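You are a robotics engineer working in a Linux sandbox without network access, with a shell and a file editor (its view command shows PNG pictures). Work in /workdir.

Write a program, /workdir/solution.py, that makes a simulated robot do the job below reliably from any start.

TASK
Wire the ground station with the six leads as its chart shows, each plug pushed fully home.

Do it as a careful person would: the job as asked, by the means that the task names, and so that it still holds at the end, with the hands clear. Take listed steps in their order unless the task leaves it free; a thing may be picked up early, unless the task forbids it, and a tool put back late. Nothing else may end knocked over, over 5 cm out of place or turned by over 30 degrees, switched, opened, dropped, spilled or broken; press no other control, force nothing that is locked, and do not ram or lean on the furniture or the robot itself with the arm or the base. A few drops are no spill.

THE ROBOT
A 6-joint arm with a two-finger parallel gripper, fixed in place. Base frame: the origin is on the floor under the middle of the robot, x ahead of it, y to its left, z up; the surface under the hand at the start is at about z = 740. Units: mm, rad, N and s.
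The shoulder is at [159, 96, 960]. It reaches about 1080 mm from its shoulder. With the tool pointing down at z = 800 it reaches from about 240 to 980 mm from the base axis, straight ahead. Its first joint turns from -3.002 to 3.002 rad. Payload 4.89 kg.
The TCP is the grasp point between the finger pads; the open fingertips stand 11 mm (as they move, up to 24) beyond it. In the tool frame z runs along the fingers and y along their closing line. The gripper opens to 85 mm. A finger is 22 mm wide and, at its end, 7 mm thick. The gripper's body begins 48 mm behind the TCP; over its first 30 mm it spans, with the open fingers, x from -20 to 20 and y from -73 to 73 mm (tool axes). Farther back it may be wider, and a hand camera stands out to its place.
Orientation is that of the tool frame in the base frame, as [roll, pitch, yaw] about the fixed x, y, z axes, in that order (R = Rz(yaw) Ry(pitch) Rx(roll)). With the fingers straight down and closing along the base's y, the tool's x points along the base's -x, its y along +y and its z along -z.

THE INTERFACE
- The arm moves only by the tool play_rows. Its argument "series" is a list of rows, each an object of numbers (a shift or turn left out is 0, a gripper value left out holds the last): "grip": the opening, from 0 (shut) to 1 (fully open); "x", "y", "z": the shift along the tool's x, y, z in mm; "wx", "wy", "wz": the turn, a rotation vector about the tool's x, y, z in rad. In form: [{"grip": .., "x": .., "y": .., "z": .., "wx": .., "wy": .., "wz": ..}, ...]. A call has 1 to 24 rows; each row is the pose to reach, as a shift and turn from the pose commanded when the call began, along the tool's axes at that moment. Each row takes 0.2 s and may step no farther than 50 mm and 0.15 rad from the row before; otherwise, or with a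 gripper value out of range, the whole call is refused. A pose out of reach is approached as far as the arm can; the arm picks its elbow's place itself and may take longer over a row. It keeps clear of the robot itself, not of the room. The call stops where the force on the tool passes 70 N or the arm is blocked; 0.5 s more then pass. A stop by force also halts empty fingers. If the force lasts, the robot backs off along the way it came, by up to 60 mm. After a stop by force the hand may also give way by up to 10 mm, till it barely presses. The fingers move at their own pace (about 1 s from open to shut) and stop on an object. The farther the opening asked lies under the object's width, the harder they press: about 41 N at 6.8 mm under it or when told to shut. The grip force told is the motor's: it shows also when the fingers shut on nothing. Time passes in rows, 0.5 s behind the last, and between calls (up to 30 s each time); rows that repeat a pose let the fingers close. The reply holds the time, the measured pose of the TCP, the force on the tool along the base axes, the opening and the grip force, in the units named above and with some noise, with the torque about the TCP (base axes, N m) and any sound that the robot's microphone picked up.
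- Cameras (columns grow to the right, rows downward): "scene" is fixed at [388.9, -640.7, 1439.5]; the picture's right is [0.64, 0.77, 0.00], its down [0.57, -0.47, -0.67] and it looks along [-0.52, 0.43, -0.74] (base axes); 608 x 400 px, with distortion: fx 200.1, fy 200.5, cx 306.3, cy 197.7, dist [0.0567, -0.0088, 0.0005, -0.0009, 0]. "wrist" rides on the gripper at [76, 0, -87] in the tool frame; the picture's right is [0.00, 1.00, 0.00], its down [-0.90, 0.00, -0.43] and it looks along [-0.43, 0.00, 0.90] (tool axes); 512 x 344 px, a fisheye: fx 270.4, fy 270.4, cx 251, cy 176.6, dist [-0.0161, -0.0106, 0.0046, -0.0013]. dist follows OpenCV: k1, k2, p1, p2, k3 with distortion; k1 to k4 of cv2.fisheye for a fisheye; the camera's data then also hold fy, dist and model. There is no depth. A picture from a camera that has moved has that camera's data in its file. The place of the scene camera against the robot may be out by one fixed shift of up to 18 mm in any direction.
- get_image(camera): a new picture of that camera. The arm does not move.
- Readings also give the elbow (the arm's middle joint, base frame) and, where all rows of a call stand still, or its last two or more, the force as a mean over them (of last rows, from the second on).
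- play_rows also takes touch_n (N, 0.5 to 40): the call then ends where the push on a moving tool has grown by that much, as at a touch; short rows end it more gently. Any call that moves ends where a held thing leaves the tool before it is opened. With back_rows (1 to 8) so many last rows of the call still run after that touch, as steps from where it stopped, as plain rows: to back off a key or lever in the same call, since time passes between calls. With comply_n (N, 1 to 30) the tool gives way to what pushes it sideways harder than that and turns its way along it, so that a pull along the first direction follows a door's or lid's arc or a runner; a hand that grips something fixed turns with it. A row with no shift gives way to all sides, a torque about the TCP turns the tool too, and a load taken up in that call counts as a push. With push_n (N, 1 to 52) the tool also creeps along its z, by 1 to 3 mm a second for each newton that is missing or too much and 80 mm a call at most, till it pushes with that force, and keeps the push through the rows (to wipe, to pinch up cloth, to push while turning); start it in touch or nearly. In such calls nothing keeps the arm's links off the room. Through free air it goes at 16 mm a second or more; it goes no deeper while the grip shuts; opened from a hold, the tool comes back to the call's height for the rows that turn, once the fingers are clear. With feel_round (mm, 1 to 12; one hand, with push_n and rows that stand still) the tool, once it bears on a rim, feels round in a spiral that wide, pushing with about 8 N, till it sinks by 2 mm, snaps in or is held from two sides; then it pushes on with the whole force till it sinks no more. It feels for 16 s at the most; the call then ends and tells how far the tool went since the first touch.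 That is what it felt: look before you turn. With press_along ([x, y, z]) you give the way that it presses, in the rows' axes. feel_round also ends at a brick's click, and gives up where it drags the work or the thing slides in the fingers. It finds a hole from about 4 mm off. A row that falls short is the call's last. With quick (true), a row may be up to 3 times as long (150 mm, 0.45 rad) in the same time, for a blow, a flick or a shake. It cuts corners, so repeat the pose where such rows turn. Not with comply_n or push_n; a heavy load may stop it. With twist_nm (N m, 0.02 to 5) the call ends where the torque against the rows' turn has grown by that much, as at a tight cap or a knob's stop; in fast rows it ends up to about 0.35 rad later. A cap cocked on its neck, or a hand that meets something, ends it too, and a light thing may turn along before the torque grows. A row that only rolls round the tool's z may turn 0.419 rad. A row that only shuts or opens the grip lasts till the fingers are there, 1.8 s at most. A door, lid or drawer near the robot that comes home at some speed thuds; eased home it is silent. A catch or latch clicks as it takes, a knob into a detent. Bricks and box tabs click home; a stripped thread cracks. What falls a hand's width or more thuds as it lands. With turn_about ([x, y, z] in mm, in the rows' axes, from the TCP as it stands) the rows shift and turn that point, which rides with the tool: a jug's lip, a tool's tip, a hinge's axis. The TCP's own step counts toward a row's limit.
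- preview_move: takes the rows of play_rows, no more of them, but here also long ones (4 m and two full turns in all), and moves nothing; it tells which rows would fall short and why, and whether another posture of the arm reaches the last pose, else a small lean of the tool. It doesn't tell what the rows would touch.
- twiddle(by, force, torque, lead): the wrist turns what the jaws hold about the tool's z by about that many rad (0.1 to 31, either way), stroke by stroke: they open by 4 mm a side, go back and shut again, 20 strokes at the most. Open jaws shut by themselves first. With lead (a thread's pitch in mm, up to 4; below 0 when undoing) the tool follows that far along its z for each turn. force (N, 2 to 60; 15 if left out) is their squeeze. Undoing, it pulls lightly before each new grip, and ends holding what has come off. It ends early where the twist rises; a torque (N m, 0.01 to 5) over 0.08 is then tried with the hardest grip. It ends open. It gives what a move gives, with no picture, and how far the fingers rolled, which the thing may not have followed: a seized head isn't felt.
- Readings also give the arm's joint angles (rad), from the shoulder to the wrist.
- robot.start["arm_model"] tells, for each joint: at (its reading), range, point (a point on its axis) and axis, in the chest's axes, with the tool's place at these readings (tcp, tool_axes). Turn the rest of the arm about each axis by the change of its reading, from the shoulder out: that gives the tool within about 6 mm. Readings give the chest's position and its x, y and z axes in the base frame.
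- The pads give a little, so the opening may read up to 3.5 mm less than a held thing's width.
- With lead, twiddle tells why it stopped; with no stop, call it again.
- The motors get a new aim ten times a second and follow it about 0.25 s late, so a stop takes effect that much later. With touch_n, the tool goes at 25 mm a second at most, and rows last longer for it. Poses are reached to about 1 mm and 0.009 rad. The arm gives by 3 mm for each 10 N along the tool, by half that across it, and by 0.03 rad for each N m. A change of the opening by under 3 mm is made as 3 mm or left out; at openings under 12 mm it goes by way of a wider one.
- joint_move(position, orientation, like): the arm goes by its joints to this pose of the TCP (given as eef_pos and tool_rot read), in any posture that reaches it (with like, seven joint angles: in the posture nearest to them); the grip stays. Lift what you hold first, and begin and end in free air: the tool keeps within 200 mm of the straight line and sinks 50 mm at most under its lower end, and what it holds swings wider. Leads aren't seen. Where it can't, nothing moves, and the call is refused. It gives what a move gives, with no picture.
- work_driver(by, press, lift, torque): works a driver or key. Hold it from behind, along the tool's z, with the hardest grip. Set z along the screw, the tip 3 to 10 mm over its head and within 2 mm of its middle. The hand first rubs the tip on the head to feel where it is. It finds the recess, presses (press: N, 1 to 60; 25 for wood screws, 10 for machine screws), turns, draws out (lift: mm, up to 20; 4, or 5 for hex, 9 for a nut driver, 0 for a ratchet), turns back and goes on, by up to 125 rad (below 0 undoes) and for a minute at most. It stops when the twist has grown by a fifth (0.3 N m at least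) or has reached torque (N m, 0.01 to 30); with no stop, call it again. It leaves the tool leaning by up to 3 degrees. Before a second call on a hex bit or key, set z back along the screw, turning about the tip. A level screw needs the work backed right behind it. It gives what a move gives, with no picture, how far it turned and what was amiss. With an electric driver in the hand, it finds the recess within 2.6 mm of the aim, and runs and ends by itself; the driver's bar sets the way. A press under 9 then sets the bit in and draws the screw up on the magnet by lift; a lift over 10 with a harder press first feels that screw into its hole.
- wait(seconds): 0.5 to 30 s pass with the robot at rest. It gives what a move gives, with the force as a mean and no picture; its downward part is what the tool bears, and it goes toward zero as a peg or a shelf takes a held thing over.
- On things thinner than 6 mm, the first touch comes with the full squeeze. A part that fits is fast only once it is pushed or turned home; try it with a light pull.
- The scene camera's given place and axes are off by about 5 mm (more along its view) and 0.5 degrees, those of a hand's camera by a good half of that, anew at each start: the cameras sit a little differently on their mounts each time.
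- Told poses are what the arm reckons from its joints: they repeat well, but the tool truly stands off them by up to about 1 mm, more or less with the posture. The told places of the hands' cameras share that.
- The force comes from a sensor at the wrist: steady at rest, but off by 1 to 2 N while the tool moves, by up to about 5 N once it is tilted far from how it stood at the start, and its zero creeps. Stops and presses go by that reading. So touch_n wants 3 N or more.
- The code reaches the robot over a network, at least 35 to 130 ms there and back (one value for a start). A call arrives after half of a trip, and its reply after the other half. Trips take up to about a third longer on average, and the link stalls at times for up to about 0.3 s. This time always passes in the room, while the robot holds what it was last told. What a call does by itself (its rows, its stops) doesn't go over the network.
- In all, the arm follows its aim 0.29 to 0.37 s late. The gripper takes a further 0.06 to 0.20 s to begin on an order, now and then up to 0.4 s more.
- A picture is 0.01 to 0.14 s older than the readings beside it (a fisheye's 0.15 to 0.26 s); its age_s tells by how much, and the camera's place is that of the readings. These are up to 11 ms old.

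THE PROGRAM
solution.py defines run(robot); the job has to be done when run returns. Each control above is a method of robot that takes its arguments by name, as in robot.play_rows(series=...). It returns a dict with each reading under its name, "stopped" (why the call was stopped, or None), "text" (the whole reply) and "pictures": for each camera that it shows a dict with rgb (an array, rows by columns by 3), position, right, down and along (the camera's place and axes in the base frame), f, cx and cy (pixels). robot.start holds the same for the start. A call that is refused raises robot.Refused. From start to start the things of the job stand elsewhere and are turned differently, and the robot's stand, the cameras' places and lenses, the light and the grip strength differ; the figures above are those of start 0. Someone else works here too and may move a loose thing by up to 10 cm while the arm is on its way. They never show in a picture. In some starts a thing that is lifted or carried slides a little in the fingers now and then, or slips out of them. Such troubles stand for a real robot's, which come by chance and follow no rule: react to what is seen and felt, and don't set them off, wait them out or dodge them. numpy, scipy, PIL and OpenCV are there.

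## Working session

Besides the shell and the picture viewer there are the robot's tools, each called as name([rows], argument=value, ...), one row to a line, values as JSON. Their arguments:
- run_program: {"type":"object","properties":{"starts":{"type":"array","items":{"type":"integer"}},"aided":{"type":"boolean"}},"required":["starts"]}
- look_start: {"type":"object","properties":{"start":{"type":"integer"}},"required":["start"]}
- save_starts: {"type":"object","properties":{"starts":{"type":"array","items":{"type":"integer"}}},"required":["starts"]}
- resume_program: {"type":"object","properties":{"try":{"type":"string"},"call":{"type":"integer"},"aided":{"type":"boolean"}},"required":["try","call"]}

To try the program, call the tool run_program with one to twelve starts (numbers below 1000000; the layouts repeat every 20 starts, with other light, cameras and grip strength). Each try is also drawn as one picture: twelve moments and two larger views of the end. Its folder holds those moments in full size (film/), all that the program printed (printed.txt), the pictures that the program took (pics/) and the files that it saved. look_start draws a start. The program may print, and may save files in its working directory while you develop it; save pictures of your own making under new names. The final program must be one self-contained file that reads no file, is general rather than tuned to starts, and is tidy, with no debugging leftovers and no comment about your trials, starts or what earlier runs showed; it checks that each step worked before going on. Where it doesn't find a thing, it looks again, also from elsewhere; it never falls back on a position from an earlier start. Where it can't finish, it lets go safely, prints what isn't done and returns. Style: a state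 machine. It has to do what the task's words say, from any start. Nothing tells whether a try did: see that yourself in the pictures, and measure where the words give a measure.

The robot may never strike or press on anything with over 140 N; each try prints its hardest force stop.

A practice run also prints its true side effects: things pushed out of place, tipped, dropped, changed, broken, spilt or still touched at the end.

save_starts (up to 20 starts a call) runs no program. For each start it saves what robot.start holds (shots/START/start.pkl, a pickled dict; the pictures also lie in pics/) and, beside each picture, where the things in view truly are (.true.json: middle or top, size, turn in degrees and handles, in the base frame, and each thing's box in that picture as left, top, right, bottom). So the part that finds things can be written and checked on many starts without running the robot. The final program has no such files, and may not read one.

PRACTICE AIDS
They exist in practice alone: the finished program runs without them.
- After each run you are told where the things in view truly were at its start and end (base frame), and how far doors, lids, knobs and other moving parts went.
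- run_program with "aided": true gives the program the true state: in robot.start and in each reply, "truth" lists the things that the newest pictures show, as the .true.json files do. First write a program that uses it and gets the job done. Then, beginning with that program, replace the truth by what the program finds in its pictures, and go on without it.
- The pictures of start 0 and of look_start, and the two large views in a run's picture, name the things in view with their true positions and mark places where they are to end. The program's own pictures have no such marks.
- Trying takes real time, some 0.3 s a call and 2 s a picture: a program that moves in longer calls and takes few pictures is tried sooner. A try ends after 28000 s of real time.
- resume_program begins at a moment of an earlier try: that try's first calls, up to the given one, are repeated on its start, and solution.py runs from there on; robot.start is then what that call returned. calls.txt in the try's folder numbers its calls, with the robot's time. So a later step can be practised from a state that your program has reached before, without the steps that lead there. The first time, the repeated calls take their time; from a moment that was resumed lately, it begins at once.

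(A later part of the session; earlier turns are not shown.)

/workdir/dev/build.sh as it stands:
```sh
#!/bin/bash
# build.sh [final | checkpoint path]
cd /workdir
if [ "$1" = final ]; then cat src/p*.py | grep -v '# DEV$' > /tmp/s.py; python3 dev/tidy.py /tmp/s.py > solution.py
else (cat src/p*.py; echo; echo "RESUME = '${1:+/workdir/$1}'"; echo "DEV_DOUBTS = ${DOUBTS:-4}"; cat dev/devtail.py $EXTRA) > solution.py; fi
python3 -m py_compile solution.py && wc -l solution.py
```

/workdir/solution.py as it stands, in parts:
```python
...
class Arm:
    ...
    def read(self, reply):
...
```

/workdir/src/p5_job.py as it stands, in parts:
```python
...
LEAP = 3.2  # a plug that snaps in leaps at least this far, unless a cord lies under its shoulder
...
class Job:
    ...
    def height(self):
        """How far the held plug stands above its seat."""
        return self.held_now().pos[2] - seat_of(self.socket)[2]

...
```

```bash
cd /workdir && cat src/p5_job.py
```

```text
# ---------------------------------------------------------------- the job

TRIES = 24  # for each link
STOPS = 12  # blocked moves in all
RIM_FORCE, BIND_FORCE, SEAT_FORCE, MOST_FORCE = 9.5, 18.0, 20.0, 26.0
LEAP = 3.2  # a plug that snaps in leaps at least this far, unless a cord lies under its shoulder
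PROBES = [(0, 0), (-1.5, 0), (1.5, 0), (0, -1.4), (0, 1.4), (-3, 0), (3, 0),
          (-1.5, -1.4), (1.5, 1.4), (-1.5, 1.4), (1.5, -1.4), (-4.5, 0), (4.5, 0)]
WIPE = [(-12, 0, 12), (-12, 0, 1.2), (-3, 9, 1.2), (6, 9, 1.2), (-3, -9, 1.2), (6, -9, 1.2), (9, 0, 0.8),
        (32, 0, -0.5), (32, 0, 14), (0, 0, 14)]  # the pin's way over a socket: x, y and height


class Job:
    """The state machine: each state is a method that returns the next state, or None at the end."""

    def __init__(self, robot):
        self.robot, self.arm = robot, Arm(robot)
        self.random = np.random.default_rng(0)
        self.tries = dict.fromkeys(CHART, 0)
        self.searches = self.stops = 0
        self.plugged = {}       # for each socket that has its plug, the plan that brought it there
        self.rises = {}         # how high each of those plugs last seemed to stand
        self.offsets = []       # how far from the aim the seats were felt to be
        self.views, self.close_views, self.loose = [], [], []
        self.doubts = 0         # rounds since a plug last went in
        self.stuck = 0          # of those, the rounds since a lead was last laid out anew
        self.attempts = []      # the places of the plugs that were tried in vain
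        self.in_work = None     # the link whose lead was last handled
        self.before = []        # where the other leads' plugs lay when that lead was taken
        self.expected = None    # where its free plug should lie
        self.socket = self.plug = self.planner = self.plan = self.held = None
        self.saved = 0  # DEV

    def log(self, *a):  # DEV
        print("%.0f" % self.arm.reply["time"], *a, file=open("log.txt", "a"))  # DEV

    def save(self, tag, views, **more):  # DEV
        self.saved += 1  # DEV
        pickle.dump(([{k: x for k, x in v.__dict__.items() if k not in ("colours", "open")} for v in views], set(self.plugged), more), open("v%03d_%s.pkl" % (self.saved, tag), "wb"))  # DEV

    def scene(self):  # DEV
        self.scenes = getattr(self, "scenes", 0) + 1  # DEV
        self.robot.get_image(camera="scene")  # DEV
        return self.scenes  # DEV

    def run(self):
        state = self.locate
        while state:
            try:
                state = state()
            except (Blocked, self.robot.Refused):
                self.log("BLOCKED in", state.__name__, str(__import__("sys").exc_info()[1])[:60], self.arm.pose[0].round(), self.arm.force.round(), self.arm.opening, "scene", self.scene())  # DEV
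                self.stops += 1
                state = self.back_off if self.stops <= STOPS + 2 else self.report

    # ---- finding things

    def locate(self):
        """Find the station from above, first where the scene camera suggests, then all round."""
        arm = self.arm
        arm.use_frame(np.zeros(3), np.eye(3))
        bearing = heading_of(self.robot.start["eef_pos"])
        scene = View(self.robot.start["pictures"]["scene"], arm.frame)
        score, modem, heading = find_station(scene, toward(bearing) * 550)
        places = [modem - toward(heading + math.pi / 2) * 260] if score > 0.4 else []
        places += [toward(bearing + change) * 750 for change in (0, 0.5, -0.5, 1.0, -1.0)]
        for place in places[self.searches:]:
            self.searches += 1
            side = heading_of(place)
            over = toward(side) * np.clip(norm(place[:2]) - 20, 560, 700) + UP * (TABLE_Z + 410)
            if arm.go([(over, tool_frame(side, -0.15))], FULL_OPENING):
                score, modem, heading = find_station(arm.view(), place)
                if score > 0.5:
                    arm.use_frame(*station_frame(modem, heading))
                    return self.calibrate
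        return self.report

    def calibrate(self):
        """Look at the sockets from many sides, to fix both the station and the camera's mount."""
        pictures = []
        for y, tilts, roll, distance in CALIBRATION:
            poses = (look_pose(np.array([0, y, SOCKET_Z]), tool_frame(0, tilt) @ turn(UP * roll), distance)
                     for tilt in tilts)
            if any(self.arm.go([pose], 0) for pose in poses):
                pictures.append(self.arm.picture())
        result = calibrate(pictures, self.arm.frame) if len(pictures) > 2 else None
        if result is None:
            return self.locate
        frame, self.arm.mount = result
        self.arm.use_frame(*frame)
        self.log("calib", len(pictures), "base", self.arm.kin.points[0].round())  # DEV
        return self.survey

    def survey(self):
        """Look over the table from end to end; after a round in vain, from other places."""
        arm = self.arm
        shift = self.random.uniform((-70, -55), (30, 55)) * (self.doubts > 0)
        self.views, self.close_views = self.close_views, []
        for i in range(7)[::1 if arm.pose[0][1] > -300 else -1]:
            x, tilt = ((-100, 0.06), (-140, -0.3))[i % 2]
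            target = np.r_[shift + (x, 30 - 110 * i), 0]
            poses = (look_pose(target, tool_frame(0, tilt + more), 385) for more in (0, 0.15, -0.15, 0.35))
            if any(arm.go(arm.overhead(pose), FULL_OPENING) for pose in poses):
                self.views.append(arm.view())
        self.save("survey", self.views)  # DEV
        self.log("survey", self.saved, "n", len(self.views), "scene", self.scene())  # DEV
        return self.inspect

    def inspect(self):
        """See whether the plugs that were put in are still there. A pop tells that one has come loose."""
        rises = {name: rise_of(self.views, name) for name in self.plugged}
        gone = [name for name in rises if rises[name] is None]
        for name in gone:
            self.log("PULLED", name)  # DEV
            del self.plugged[name], rises[name]
            self.in_work = None
        growth = {name: rise - self.rises.get(name, 0) for name, rise in rises.items()}
        self.log("  seats", *["%.1f" % rises[name] for name in SOCKETS if name in rises], "/", self.arm.pops)  # DEV
        popped, self.arm.pops, self.rises = self.arm.pops > len(gone), 0, rises
        self.find_loose()
        if popped and growth and max(growth.values()) > 2:
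            self.socket = max(growth, key=growth.get)
            return self.retake
        return self.choose

    def find_loose(self):
        self.loose = [plug for kind in PAINT for plug in find_plugs(self.views, kind)
                      if all(norm(plug.pos - seat_of(name)) > 16 for name in self.plugged)]
        self.planner = Planner(self.arm, self.plugged, self.views, self.loose)

    def free_ends(self, plugs, anchor):
        """The plugs that may belong to the lead whose other end is in that socket, each with its doubt."""
        def doubt(plug):
            partner, flat = cord_of(self.views, plug, plugs)
            stayed = any(norm(plug.pos - old.pos) < 8 and plug.axis @ old.axis > 0.95 for old in self.before)
            astray = 0 if self.expected is None else min(norm(plug.pos - self.expected), 160) / 40
            too_far = max(0, norm(plug.pos - socket_at(anchor)) - 260) / 15
            unclear = 30 * max(0, 0.8 - plug.match) + 2 * (plug.pos[2] > 60)
            return 10 * (partner is not None) + 3 * flat + 4.5 * stayed + astray + too_far + unclear
        ends = sorted(((doubt(plug), plug) for plug in plugs), key=lambda end: end[0])
        self.log("  ends", *["%s %.1f" % end[::-1] for end in ends[:3]], "off", None if self.expected is None or not ends else (ends[0][1].pos - self.expected).round())  # DEV
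        return [end for end in ends if end[0] < min(8.5, ends[0][0] + 1.5)]

    def choose(self):
        """Pick the next socket and a plug for it: a lead that is half in comes first."""
        todo = [link for link in CHART if not self.plugged.keys() >= set(link) and self.tries[link] < TRIES]
        if not todo:
            return self.finish
        link = max(todo, key=lambda link: len(self.plugged.keys() & link) - self.tries[link] // 12 / 2)
        self.tries[link] += 1
        self.doubts += 1
        self.stuck += 1
        self.socket, other = link[::-1] if link[0] in self.plugged else link
        anchored, kind = other in self.plugged, SOCKETS[self.socket][1]
        half_in = [name for name in self.plugged
                   if other_end(name) not in self.plugged and SOCKETS[name][1] == kind]
        if anchored and (self.stuck > 5 or len(half_in) > 1 and self.in_work != link):
            self.socket, self.stuck, self.in_work = other, 0, link
            return self.retake
        plugs = [plug for plug in self.loose if plug.kind == kind]
        if self.in_work != link:
            self.before, self.expected, self.in_work = [], None, link
        if anchored:
            ends = self.free_ends(plugs, other)
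        else:
            count = sum(SOCKETS[name][1] == kind and name not in self.plugged for name in SOCKETS)
            ends = [(norm(plug.pos - socket_at(self.socket)) / 80 + 25 * max(0, 0.8 - plug.match), plug)
                    for plug in plugs[:count]]
        best = self.best_plan(ends, socket_at(other) if anchored else None)
        if best is None:
            self.log("NO PLAN", self.socket, ends, plugs)  # DEV
            self.stuck += 1
            return self.survey
        self.plug, self.plan = best
        self.attempts.append(self.plug.pos)
        if anchored:
            self.expected = self.plug.pos
        elif self.plan.spot is None:
            self.before, self.expected = self.plan.others, self.plan.landing
        self.log("->", self.socket, self.plug, "spot", self.plan.spot, "held", self.plan.grasp.held, "w", self.plan.grasp.width, self.plan.grasp.opening, "cost %.1f" % self.plan.cost, "lean", self.plan.lean, self.plan.landing)  # DEV
        return self.approach

    def failures(self, plug):
        return sum(norm(plug.pos - place) < 10 for place in self.attempts)

    def best_plan(self, ends, anchor):
        """One of the plugs and the plan for it, or None. What has failed before is less and less liked."""
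        def chance():
            return self.random.uniform(0, min(self.doubts - 1, 3) * 1.5)
        ends = sorted(ends, key=lambda end: end[0] + 2 * self.failures(end[1]))
        options = []
        for cost, plug in ends[:4]:
            if not options or cost < min(option[0] for option in options):
                plan = self.planner.direct(plug, self.socket, anchor is not None, chance)
                if plan is not None:
                    options.append((cost + plan.cost + 5 * self.failures(plug), plug, plan))
        for cost, plug in ends[:2]:
            if all(option[0] > cost + 9 for option in options):
                plan = self.planner.restage(plug, anchor, chance, self.failures(plug))
                if plan is not None:
                    options.append((cost + plan.cost + self.failures(plug), plug, plan))
        return min(options, key=lambda option: option[0])[1:] if options else None

    # ---- taking a plug

    def approach(self):
        """Look at the plug from close by and follow it if it lies a little off."""
        arm, plug, grasp = self.arm, self.plug, self.plan.grasp
        look = approach_of(grasp.pose)[0]
        if not arm.go(arm.overhead(look), max(grasp.opening, 28)):
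            self.log("NO WAY")  # DEV
            return self.survey
        views = [arm.view()]
        for side in (40, -40):
            pose = shifted(look, look[1][:, 1] * side + UP * 10)
            if self.planner.hand_fits([pose], 28) and arm.go([pose]):
                views.append(arm.view())
                break
        self.save("near", views, plug=plug.__dict__)  # DEV
        beside = [other for other in self.loose
                  if other.kind == plug.kind and other is not plug and norm(other.pos - plug.pos) < 22]
        outline = Outline(views, plug.kind, plug.pos, beside, plug.stacked)
        now = outline.fit(plug.pos, plug.rot, FLAT) if outline.views else plug
        enough = min(0.65, plug.match - 0.05) - 0.08 * min(self.failures(plug) - 1, 3)
        if now.match < enough or norm(now.pos - plug.pos) > 5 or now.axis @ plug.axis < 0.97:
            self.log("MOVED", self.saved, now)  # DEV
            self.close_views = views
            return self.survey
        outline = Outline(views + self.views, plug.kind, now.pos, beside, plug.stacked)
        now = settle(outline, outline.fit(now.pos, now.rot))
        self.log("  near", self.saved, outline.views, now, (now.pos - plug.pos).round(1))  # DEV
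        change = turn(swing(plug.axis, now.axis)) if grasp.width > CORD else np.eye(3)
        grasp.pose = (now.pos + change @ (grasp.pose[0] - plug.pos), change @ grasp.pose[1])
        on_edge = np.abs(grasp.pose[1][:, 1] @ now.rot[:, 1:]).min() > 0.42
        if grasp.width > CORD and plug.kind != BLUE and on_edge:
            grasp.slack = 5.2  # the fingers may find it across its corners
        self.plug = now
        self.planner.plugs = [other for kind in PAINT
                              for other in find_plugs(views + self.views, kind, grasp.pose[0])]
        if self.planner.meets_plug(grasp, now):
            self.log("CROWDED", self.planner.plugs)  # DEV
            self.close_views = views
            return self.survey
        return self.grip

    def grip(self):
        """Lower the fingers round the plug and shut them; the opening tells whether they have it alone."""
        arm, grasp = self.arm, self.plan.grasp
        look, over, pose = approach_of(grasp.pose)
        arm.move(between(arm.aim, look, 25) + between(look, over, 20), grasp.opening)
        stopped = arm.play(between(arm.aim, pose, 4) + [pose] * 2, touch_n=6)
        self.log("  down", bool(stopped), arm.force.round(1), (arm.pose[0] - pose[0]).round(1))  # DEV
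        if norm(arm.pose[0] - pose[0]) > 5:
            self.log("SHORT")  # DEV
            return self.let_go
        arm.ease(UP * bool(stopped))
        for _ in range(2):
            arm.move([arm.aim], 0, rest=1)
            self.log("  shut", arm.opening, arm.force.round(1), (arm.pose[0] - pose[0]).round(1))  # DEV
            if grasp.explains(arm.opening):
                pos, rot = arm.pose
                self.held = Plug(self.plug.kind, (self.plug.pos - pos) @ rot * (1, 0, 1), grasp.held.rot)
                return self.lift
            if arm.opening < grasp.width:
                break
            arm.move([arm.aim], grasp.opening, rest=0)
            arm.move([shifted(arm.aim, UP * 2.5)], rest=1)
        self.save("miss", [arm.view()])  # DEV
        self.log("MISS", self.saved)  # DEV
        return self.let_go

    def retake(self):
        """Draw a plug out of its socket, to put it in afresh; a lead that is then free is laid out anew."""
        arm, name = self.arm, self.socket
        self.plan = self.plugged[name]
        grasp, lean = self.plan.grasp, self.plan.lean
        self.planner = Planner(arm, self.plugged.keys() - {name}, self.views, self.loose)
        pose = shifted(over_socket(grasp.held, name, lean, 1.5 - PIN[grasp.held.kind]), self.offset())
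        first, second = withdrawal(pose)
        self.log("RETAKE", name)  # DEV
        if not arm.go(arm.overhead(second), grasp.width + RELEASE_GAP):
            return self.survey
        arm.move(between(arm.aim, first, 15) + between(first, pose, 6), touch_n=10)
        arm.move([arm.aim], 0, rest=1)
        if not grasp.explains(arm.opening):
            return self.release
        del self.plugged[name]
        self.held = Plug(grasp.held.kind, grasp.held.pos, grasp.held.rot)
        arm.ease(UP * (PIN[self.held.kind] + 12), 3)
        arm.pops = 0
        return self.lay_out if other_end(name) not in self.plugged else self.align

    def lay_out(self):
        """Have the free plug of the held lead come down on a clear place."""
        self.in_work = next(link for link in CHART if self.socket in link)
        self.before, self.expected = self.loose, self.planner.landing(self.socket, self.loose)[0]
        self.plan = replace(self.plan, landing=self.expected)
        self.arm.go(self.planner.way_to_socket(self.held, self.socket, self.plan.lean)[:1], step=25)
        return self.carry

    def held_now(self):
        pos, rot = self.arm.pose
        return Plug(self.held.kind, pos + rot @ self.held.pos, rot @ self.held.rot)

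    def check_hold(self):
        """Measure how far the plug has slid along itself in the fingers. Tells whether it still sits well."""
        view, grasp = self.arm.view(), self.plan.grasp
        self.save("held", [view], held=self.held.__dict__, name=self.socket)  # DEV
        slide = slide_of(view, self.held_now(), grasp.width)
        self.log("   held", self.saved, self.arm.opening, "slide", slide)  # DEV
        if slide is None or not grasp.explains(self.arm.opening):
            return False
        self.held.pos = self.held.along(slide)
        return -4.5 < (self.held.pos - grasp.held.pos) @ self.held.axis < 7

    def lift(self):
        """Lift the plug off the table, and go on to its socket or to the spot that was planned for it."""
        arm, plan = self.arm, self.plan
        arm.move(between(arm.aim, shifted(arm.aim, UP * LIFT), 9), rest=1)
        if plan.spot is None:
            return self.carry
        self.stuck -= 0.6  # a plug that is laid better is some headway
        return self.let_go if self.lay(plan.spot, plan.grasp.pose) else self.put_down

    def carry(self):
        """Take the plug to its socket by the first way that is clear."""
        arm, plan = self.arm, self.plan
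        if self.check_hold():
            for way in self.planner.ways(self.held, arm.aim, self.socket, plan.lean, plan.landing):
                if self.planner.clear_path([arm.aim] + way[:-1], plan.grasp.width) and arm.go(way, step=25):
                    self.log("  carried", way[1][0].round(), arm.opening, arm.force.round(1), "scene", self.scene())  # DEV
                    return self.align
        self.log("NO CARRY")  # DEV
        return self.put_down

    # ---- plugging in

    def align(self):
        """Over the socket, see once more how the plug sits in the fingers."""
        return self.insert if self.check_hold() else self.put_down

    def offset(self):
        return np.median(self.offsets, 0) * (1, 1, 0) if self.offsets else np.zeros(3)

    def is_home(self, leap):
        """Whether the held plug has snapped in and stands as low as the others did."""
        level = np.median(self.offsets, 0)[2] if self.offsets else 1.0
        return leap is not None and self.height() < level + (2.0 if leap > LEAP else 0.7)

    def height(self):
        """How far the held plug stands above its seat."""
        return self.held_now().pos[2] - seat_of(self.socket)[2]

    def rock(self):
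        """Keep up the push and rock a plug that binds about its pin."""
        arm = self.arm
        pos, rot = arm.aim
        pivot = pos + rot @ self.held.along(BODY / 2 + PIN[self.held.kind] - 4)
        tilts = [turn(toward(angle) * 0.055) for angle in np.arange(2, 14) * math.tau / 8]
        arm.play([(pivot + tilt @ (pos - pivot), tilt @ rot) for tilt in tilts] + [arm.aim] * 2)

    def press(self, start):
        """Push down from that pose, giving way sideways. Gives the plug's leap at the snap, or None."""
        arm = self.arm
        arm.move(between(arm.aim, start, 6), rest=1)
        rest, leap, rocks = arm.force, None, 0
        profile = []  # DEV
        for _ in range(24):
            force, height = arm.force - rest, self.height()
            entered, snapped = height < PIN[self.held.kind] - 1.7, leap is not None
            if entered and not snapped and rocks < 3 and force[2] > BIND_FORCE + 3 * rocks:
                rocks += 1
                self.rock()
                profile.append("rock")  # DEV
            elif force[2] > (SEAT_FORCE if snapped else MOST_FORCE if entered else RIM_FORCE):
                break
            else:
                give = np.clip(force * 0.25, -0.8, 0.8)
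                if entered:  # a pin that is found far off is aslant, and the hand pulls it upright
                    astray = self.held_now().pos - seat_of(self.socket) - self.offset()
                    give = np.clip(np.clip(astray + give, -3, 3) - astray, -1.2, 1.2)
                upright = turn(turn_vector(start[1] @ arm.pose[1].T) * 0.7 * (force[2] > 5))
                arm.play([(arm.aim[0] + (give[0], give[1], -2.5), upright @ arm.aim[1])] * 2)
            if arm.heard("snap") and not snapped:
                leap = height - self.height()
            profile.append("%.1f/%.0f%s" % (self.height(), (arm.force - rest)[2], "S" if arm.reply.get("heard") else ""))  # DEV
        self.log("  push", *profile, (self.held_now().pos - seat_of(self.socket))[:2].round(1), force[:2].round(1))  # DEV
        return leap

    def sweep(self, way):
        """Wipe a cord off the socket with the pin of the held plug."""
        for x, y, height in WIPE:
            pose = shifted(over_socket(self.held, self.socket, self.plan.lean, height), (X * x + Y * y) * way)
            self.arm.play(between(self.arm.aim, pose, 4) + [pose], touch_n=4)
        self.save("swept", [self.arm.view()], held=self.held.__dict__)  # DEV
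        self.log("  SWEEP", self.saved)  # DEV

    def insert(self):
        """Push the plug home. If it meets the rim, try all round; if a cord is in the way, wipe it off."""
        arm, lean, pin = self.arm, self.plan.lean, PIN[self.held.kind]
        probes, sweeps, pops = list(PROBES), [-1, 1, -1], arm.pops
        while probes:
            aside = self.offset() + plug_axes(lean) @ (*probes[0], 0)
            leap = self.press(shifted(over_socket(self.held, self.socket, lean, 3), aside))
            arm.ease(np.zeros(3))
            height = self.height()
            self.log("  eased %.1f" % height, arm.force.round(1))  # DEV
            if self.is_home(leap):
                self.offsets.append(self.held_now().pos - seat_of(self.socket))
                self.plugged[self.socket] = self.plan
                self.held, self.doubts, self.stuck, self.attempts = None, 0, 0, []
                return self.release
            self.log("RIM" if height > pin - 1.7 else "SHORT" if leap is not None else "NO SNAP", "%.1f" % height)  # DEV
            arm.ease(UP * (pin + 6 - height), 3)
            arm.pops = min(arm.pops, pops)
            if height < pin - 1.7 and not self.check_hold():
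                break
            if sweeps and (leap is not None or height < 3.5 or height > pin + 2.3):
                self.sweep(sweeps.pop(0))
            else:
                probes.pop(0)
        arm.move(between(arm.aim, self.planner.way_to_socket(self.held, self.socket, lean)[0], 10))
        return self.put_down

    def release(self):
        """Open the fingers and draw them back from a plug in its socket."""
        arm = self.arm
        arm.move([arm.aim], max(self.plan.grasp.width + RELEASE_GAP, arm.opening + 7), rest=1)
        first, second = withdrawal(arm.aim)
        arm.move(between(arm.aim, first, 10) + between(first, second, 15))
        return self.survey

    # ---- recovering

    def lay(self, spot, start):
        """Bring the held plug down on the spot till it touches; tells whether the arm can get there."""
        arm = self.arm
        up, over, end = self.planner.way_to_spot(self.held, start, spot)
        corners = [up, over, shifted(end, UP * 20)]
        if not self.planner.hand_fits([over, end], 30) or not arm.go(corners, step=25):
            return False
        arm.play(between(arm.aim, end, 4) + [end], touch_n=5)
        self.expected = spot.pos
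        return True

    def put_down(self):
        """Lay the held plug on the table."""
        other, height = other_end(self.socket), self.arm.pose[0][2]
        if height > TRAVEL_Z:
            self.arm.ease(UP * (TRAVEL_Z - 60 - height), 25)
        spots = self.planner.spots(self.held_now(), socket_at(other) if other in self.plugged else None)
        self.log("PUT DOWN")  # DEV
        for spot in spots[:30]:
            if self.lay(spot, self.arm.pose):
                break
        return self.let_go

    def let_go(self):
        """Open the fingers and rise from a plug on the table."""
        arm = self.arm
        self.held = None
        arm.ease(np.zeros(3))
        arm.move([arm.aim], max(self.plan.grasp.opening, arm.opening + 4), rest=1)
        arm.move(between(arm.aim, shifted(arm.aim, UP * 40 - arm.aim[1][:, 2] * 30), 15), rest=0)
        return self.survey

    def back_off(self):
        """After a stop: rise a little with a plug that is still held, or else draw the hand back."""
        arm = self.arm
        if self.held is not None and arm.opening > 1 and self.stops <= STOPS:
            arm.ease(UP * 20 * (arm.pose[0][2] < TRAVEL_Z))
            arm.aim = arm.pose
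            return self.put_down
        self.held, self.expected = None, None
        arm.play([arm.aim] * 4, max(arm.opening, 25))
        arm.ease(UP * 30 - arm.aim[1][:, 2] * 30, 15)
        arm.aim = arm.pose
        if self.stops > STOPS:
            return self.finish
        return self.survey if arm.mount.any() else self.locate

    def finish(self):
        """Leave the hand above the work."""
        if self.arm.pose[0][2] < TRAVEL_Z - 30:
            self.arm.go(self.arm.overhead(self.arm.aim)[:1])
        return self.report

    def report(self):
        """Print what is not done."""
        missing = [name for name in SOCKETS if name not in self.plugged]
        print("Not plugged in: " + ", ".join(missing) if missing else "All six leads are plugged in.")
        return None


def run(robot):
    Job(robot).run()
```

```bash
cd /workdir && cat src/p0_head.py src/p2_station.py
```

```text
"""Wire the ground station with its six leads.

The hand camera finds the station and is calibrated on its sockets. From then on all poses are
in the station frame: the origin is on the table under the modem's socket, x points to the back
of the station, y to its left and z up. Lengths are in mm, angles in rad, forces in N.
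"""
import functools
import itertools
import math
import pickle  # DEV
from dataclasses import dataclass, replace

import cv2
import numpy as np
from scipy import ndimage
from scipy.optimize import least_squares
from scipy.spatial.transform import Rotation

X, Y, UP = np.eye(3)
RED, YELLOW, BLUE = "power", "video", "data"

# The station as it is built: each socket's place along the row and the lead it takes.
SOCKETS = {
    "MODEM USB": (0, BLUE),
    "RECEIVER 9V": (-72, RED),
    "RECEIVER OUT": (-108, YELLOW),
    "RECORDER USB": (-172, BLUE),
    "RECORDER IN": (-208, YELLOW),
    "RECORDER OUT": (-242, YELLOW),
    "RECORDER 5V": (-276, RED),
    "POWER 9V": (-336, RED),
    "POWER 5V": (-370, RED),
    "POWER 12V": (-404, RED),
    "MONITOR IN": (-476, YELLOW),
    "MONITOR 12V": (-518, RED),
}
# The chart, in working order: the data lead needs the most room, and the long links arch over others.
CHART = [
    ("MODEM USB", "RECORDER USB"),
    ("MONITOR 12V", "POWER 12V"),
    ("POWER 5V", "RECORDER 5V"),
    ("RECORDER IN", "RECEIVER OUT"),
    ("POWER 9V", "RECEIVER 9V"),
    ("MONITOR IN", "RECORDER OUT"),
]
UNITS = [  # from y, to y, colour
    (-25, 25, (175, 160, 140)),
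    (-131, -49, (50, 75, 130)),
    (-299, -149, (105, 95, 95)),
    (-425, -315, (85, 130, 85)),
    (-557, -441, (70, 62, 60)),
]
PAINT = {RED: (200, 60, 50), YELLOW: (220, 180, 60), BLUE: (55, 85, 160)}
WOOD = (190, 145, 95)
TABLE_Z = 740.0  # in the base frame, roughly
SOCKET_Z = 43.0
UNIT_FRONT, UNIT_BACK = -25.0, 39.0

# A plug, from its shoulder: the pin ahead of it, the body and the strain relief behind it.
BODY, RELIEF, CORD = 26.0, 11.0, 3.5
WIDTH = {RED: 12.0, YELLOW: 12.0, BLUE: 16.0}
THICKNESS = {RED: 12.0, YELLOW: 12.0, BLUE: 8.0}
PIN = {RED: 9.0, YELLOW: 14.0, BLUE: 9.0}
CORD_LENGTH = 368.0  # between the two strain reliefs

FULL_OPENING = 85.0
FINGER_END, FINGER_HALF = 24.2, 11.0
CAMERA_AT = np.array([76.0, 0.0, -87.0])
CAMERA_AIM = np.array([-0.33, 0.0, 0.944])  # the middle of the view above the fingers
HALF_TURN = np.diag([-1.0, -1.0, 1.0])


# ---------------------------------------------------------------- geometry

def norm(v):
    return float(np.linalg.norm(v))


def unit(v):
    return np.asarray(v, float) / norm(v)


def turn(vector):
    """The matrix of a rotation vector."""
    return cv2.Rodrigues(np.asarray(vector, float))[0]


def turn_vector(matrix):
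    return Rotation.from_matrix(matrix).as_rotvec()


def swing(a, b):
    """The least rotation vector that takes direction a to direction b."""
    axis = np.cross(a, b)
    return axis * math.atan2(norm(axis), a @ b) / max(norm(axis), 1e-9)


def wrap(angle):
    return (angle + math.pi) % math.tau - math.pi


def toward(heading):
    return np.array([math.cos(heading), math.sin(heading), 0.0])


def heading_of(v):
    return math.atan2(v[1], v[0])


def tool_frame(heading, tilt):
    """Fingers down and tilted toward the heading, with the camera on the side behind them."""
    y = np.cross(UP, toward(heading))
    z = toward(heading) * math.sin(tilt) - UP * math.cos(tilt)
    return np.column_stack([np.cross(y, z), y, z])


def grid(origin, a, b, along_a, along_b):
    return origin + np.asarray(along_a)[:, None, None] * a + np.asarray(along_b)[None, :, None] * b


def socket_at(name):
    return np.array([0.0, SOCKETS[name][0], SOCKET_Z])


def other_end(name):
    return next(other for link in CHART if name in link for other in link if other != name)


def way_along(name):
    """1 if the socket's lead goes to the right from there, else -1."""
    return 1 if SOCKETS[other_end(name)][0] < SOCKETS[name][0] else -1


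def seat_of(name):
    """The middle of a plug that is home in the socket."""
    return socket_at(name) + UP * BODY / 2


def shifted(pose, shift):
    return pose[0] + shift, pose[1]


def look_pose(target, rot, distance):
    """The tool's place from which, turned by rot, the camera sees the target at that distance."""
    return target - rot @ (CAMERA_AIM * distance + CAMERA_AT), rot


def hand_sections(opening):
    """Cross-sections (z, half x, inner y, outer y) of one finger and its links, tip first."""
    half = opening / 2
    end = FINGER_END - 13 * (opening / FULL_OPENING) ** 2
    return [(end, 11, half, half + 7), (end - 37, 11, half, half + 15),
            (end - 45, 18, half - 4, half + 24), (-48, 20, 0, 60 + half * 0.3), (-78, 20, 0, 62)]


# ---------------------------------------------------------------- finding the station

CALIBRATION = [  # where along the row to look, the tool's tilts to try, its roll, the camera's distance
    (-150, (-0.2, 0, 0.2), 0, 235), (-370, (-0.2, 0, 0.2), 0, 235),
    (-400, (0.55, 0.4), 0, 240), (-120, (0.55, 0.4), 0, 240),
    (-200, (0.4,), 1.4, 240), (-280, (0.7, 0.55), 2.6, 230),
]


def lab(rgb):
    return cv2.cvtColor(rgb.astype(np.float32) / 255, cv2.COLOR_RGB2Lab)


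def station_frame(modem, heading):
    return modem - UP * SOCKET_Z, turn(UP * heading)


def find_station(view, middle):
    """Match the row of units around that place: (score, the modem's socket, heading)."""
    cell = 3.0
    xs, ys = np.arange(-36, 48, cell), np.arange(-570, 36, cell)
    x, y = np.meshgrid(xs, ys, indexing="ij")
    model = np.full(x.shape + (3,), WOOD, np.uint8)
    for low, high, colour in UNITS:
        model[(y > low) & (y < high) & (x > UNIT_FRONT) & (x < UNIT_BACK)] = colour
    for place, kind in SOCKETS.values():
        model[np.hypot(x, y - place) < 7.5] = PAINT[kind]
    model, image = (cv2.GaussianBlur(lab(i) * np.float32([0.4, 1, 1]), (0, 0), 1) for i in (model, view.rgb))
    middle = np.r_[middle[:2], TABLE_Z + SOCKET_Z]
    span = np.arange(-660, 660, cell)

    def match(heading):
        a, b = toward(heading), toward(heading + math.pi / 2)
        scores = cv2.matchTemplate(view.sample(image, grid(middle, a, b, span, span)), model,
                                   cv2.TM_CCOEFF_NORMED)
        _, score, _, (j, i) = cv2.minMaxLoc(scores)
        return score, middle + (span[i] - xs[0]) * a + (span[j] - ys[0]) * b, heading

    rough = max(map(match, np.radians(np.arange(0, 360, 5))), key=lambda m: m[0])[2]
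    return max(map(match, rough + np.radians(np.arange(-3, 3.1, 0.5))), key=lambda m: m[0])


def find_ring(view, image, name, reach):
    """The pixel at the middle of an empty socket's coloured ring, or None."""
    cell, kind, place = 0.25, SOCKETS[name][1], socket_at(name)
    inside = np.all(np.abs(view.project(place) - view.centre) < view.centre - 20)
    if not inside or unit(view.pos - place)[2] < 0.45:
        return None
    x, y = np.abs(np.mgrid[-12:12.1:cell, -12:12.1:cell])
    if kind == BLUE:
        ring = (x < 6.3) & (y < 10) & ~((x < 3.3) & (y < 7))
    else:
        ring = (np.hypot(x, y) < 7.5) & (np.hypot(x, y) > 3.9)
    channel = image @ np.float32({RED: (0, 1, 0), YELLOW: (0.5, 0, 1), BLUE: (0, 0, -1)}[kind])
    span = np.arange(-12 - reach, 12.1 + reach, cell)
    scores = cv2.matchTemplate(view.sample(channel, grid(place, X, Y, span, span)),
                               cv2.GaussianBlur(ring.astype(np.float32), (0, 0), 0.8 / cell),
                               cv2.TM_CCOEFF_NORMED)
    _, score, _, (j, i) = cv2.minMaxLoc(scores)
    if score < 0.72 or min(i, j) == 0 or max(i, j) == len(scores) - 1:
        return None
    di, dj = ((a - c) / (a - 2 * b + c) / 2 for a, b, c in (scores[i - 1:i + 2, j], scores[i, j - 1:j + 2]))
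    return view.project(place + np.array([(i + di) * cell - reach, (j + dj) * cell - reach, 0]))


def calibrate(pictures, frame):
    """Fit the station's frame and the camera's mount to the rings in the pictures, or give None."""
    def unpack(x):
        return (frame[0] + x[:3], turn(UP * x[3] / 100) @ frame[1]), x[4:]

    def errors(x, rings):
        views = [View(picture, *unpack(x)) for picture in pictures]
        return np.concatenate([views[k].project(place) - pixel for k, place, pixel in rings]
                              + [x[4:7] / 10, x[7:] / 2])

    # Only a picture with the wrist rolled tells a shift of the camera from a shift of the station.
    # Its rings may lie far from where they are first expected, so it joins after a first fit.
    rolled = [np.dot(picture["right"], pictures[0]["right"]) < 0.5 for picture in pictures]
    x = np.zeros(10)
    for reach, with_rolled in ((13, False), (15, True), (7, True), (3, True)):
        rings = []
        for k, picture in enumerate(pictures):
            if with_rolled or not rolled[k]:
                view, image = View(picture, *unpack(x)), lab(picture["rgb"])
                found = [(k, socket_at(name), find_ring(view, image, name, reach)) for name in SOCKETS]
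                rings += [ring for ring in found if ring[2] is not None]
        if len(rings) < 15 or with_rolled and sum(rolled[k] for k, _, _ in rings) < 3:
            return None
        fit = least_squares(errors, x, args=(rings,), loss="soft_l1", f_scale=0.5)
        x = fit.x
    return unpack(x) if np.median(np.abs(fit.fun)) < 0.5 else None
```

```bash
cd /workdir && python3 - <<'E'
p='src/p5_job.py'
s=open(p).read()
old='''        level = np.median(self.offsets, 0)[2] if self.offsets else 1.0
        return leap is not None and self.height() < level + (2.0 if leap > LEAP else 0.7)
'''
new='''        level = np.median(self.offsets, 0)[2] if self.offsets else 1.0
        margin = 1.4 if len(self.offsets) > 1 else 2.0
        return leap is not None and self.height() < level + (margin if leap > LEAP else 0.7)
'''
assert s.count(old)==1
open(p,'w').write(s.replace(old,new))
E
dev/build.sh final && python3 dev/lint.py; awk 'length>112' solution.py; diff old/final_4.py solution.py; cp solution.py old/final_5.py; rm -rf old/src_f5; cp -r src old/src_f5; md5sum solution.py; tail -c 200 solution.py | cat -A | tail -8; grep -n "DEV\|pickle\|open(" solution.py
```

```text
1615 solution.py
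undefined set()
[]
457a458,460
>     # Only a picture with the wrist rolled tells a shift of the camera from a shift of the station.
>     # Its rings may lie far from where they are first expected, so it joins after a first fit.
>     rolled = [np.dot(picture["right"], pictures[0]["right"]) < 0.5 for picture in pictures]
459c462
<     for reach in (10, 3):
---
>     for reach, with_rolled in ((13, False), (15, True), (7, True), (3, True)):
462,465c465,469
<             view, image = View(picture, *unpack(x)), lab(picture["rgb"])
<             found = [(k, socket_at(name), find_ring(view, image, name, reach)) for name in SOCKETS]
<             rings += [ring for ring in found if ring[2] is not None]
<         if len(rings) < 15:
---
>             if with_rolled or not rolled[k]:
>                 view, image = View(picture, *unpack(x)), lab(picture["rgb"])
>                 found = [(k, socket_at(name), find_ring(view, image, name, reach)) for name in SOCKETS]
>                 rings += [ring for ring in found if ring[2] is not None]
>         if len(rings) < 15 or with_rolled and sum(rolled[k] for k, _, _ in rings) < 3:
1471c1475,1476
<         return leap is not None and self.height() < level + (2.0 if leap > LEAP else 0.7)
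---
>         margin = 1.4 if len(self.offsets) > 1 else 2.0
>         return leap is not None and self.height() < level + (margin if leap > LEAP else 0.7)
e12949f00019eb858d3f85b018dcdf86  solution.py
 SOCKETS if name not in self.plugged]$
        print("Not plugged in: " + ", ".join(missing) if missing else "All six leads are plugged in.")$
        return None$
$
$
def run(robot):$
    Job(robot).run()$
```

```bash
cd /workdir && python3 dev/endcheck.py runs/048_* ; ls runs | tail -15
```

```text
047_start418
047_start419
047_start426
048_start271826
048_start31415
048_start400
048_start401
048_start402
048_start403
048_start404
048_start405
048_start407
048_start408
048_start409
048_start654321
```

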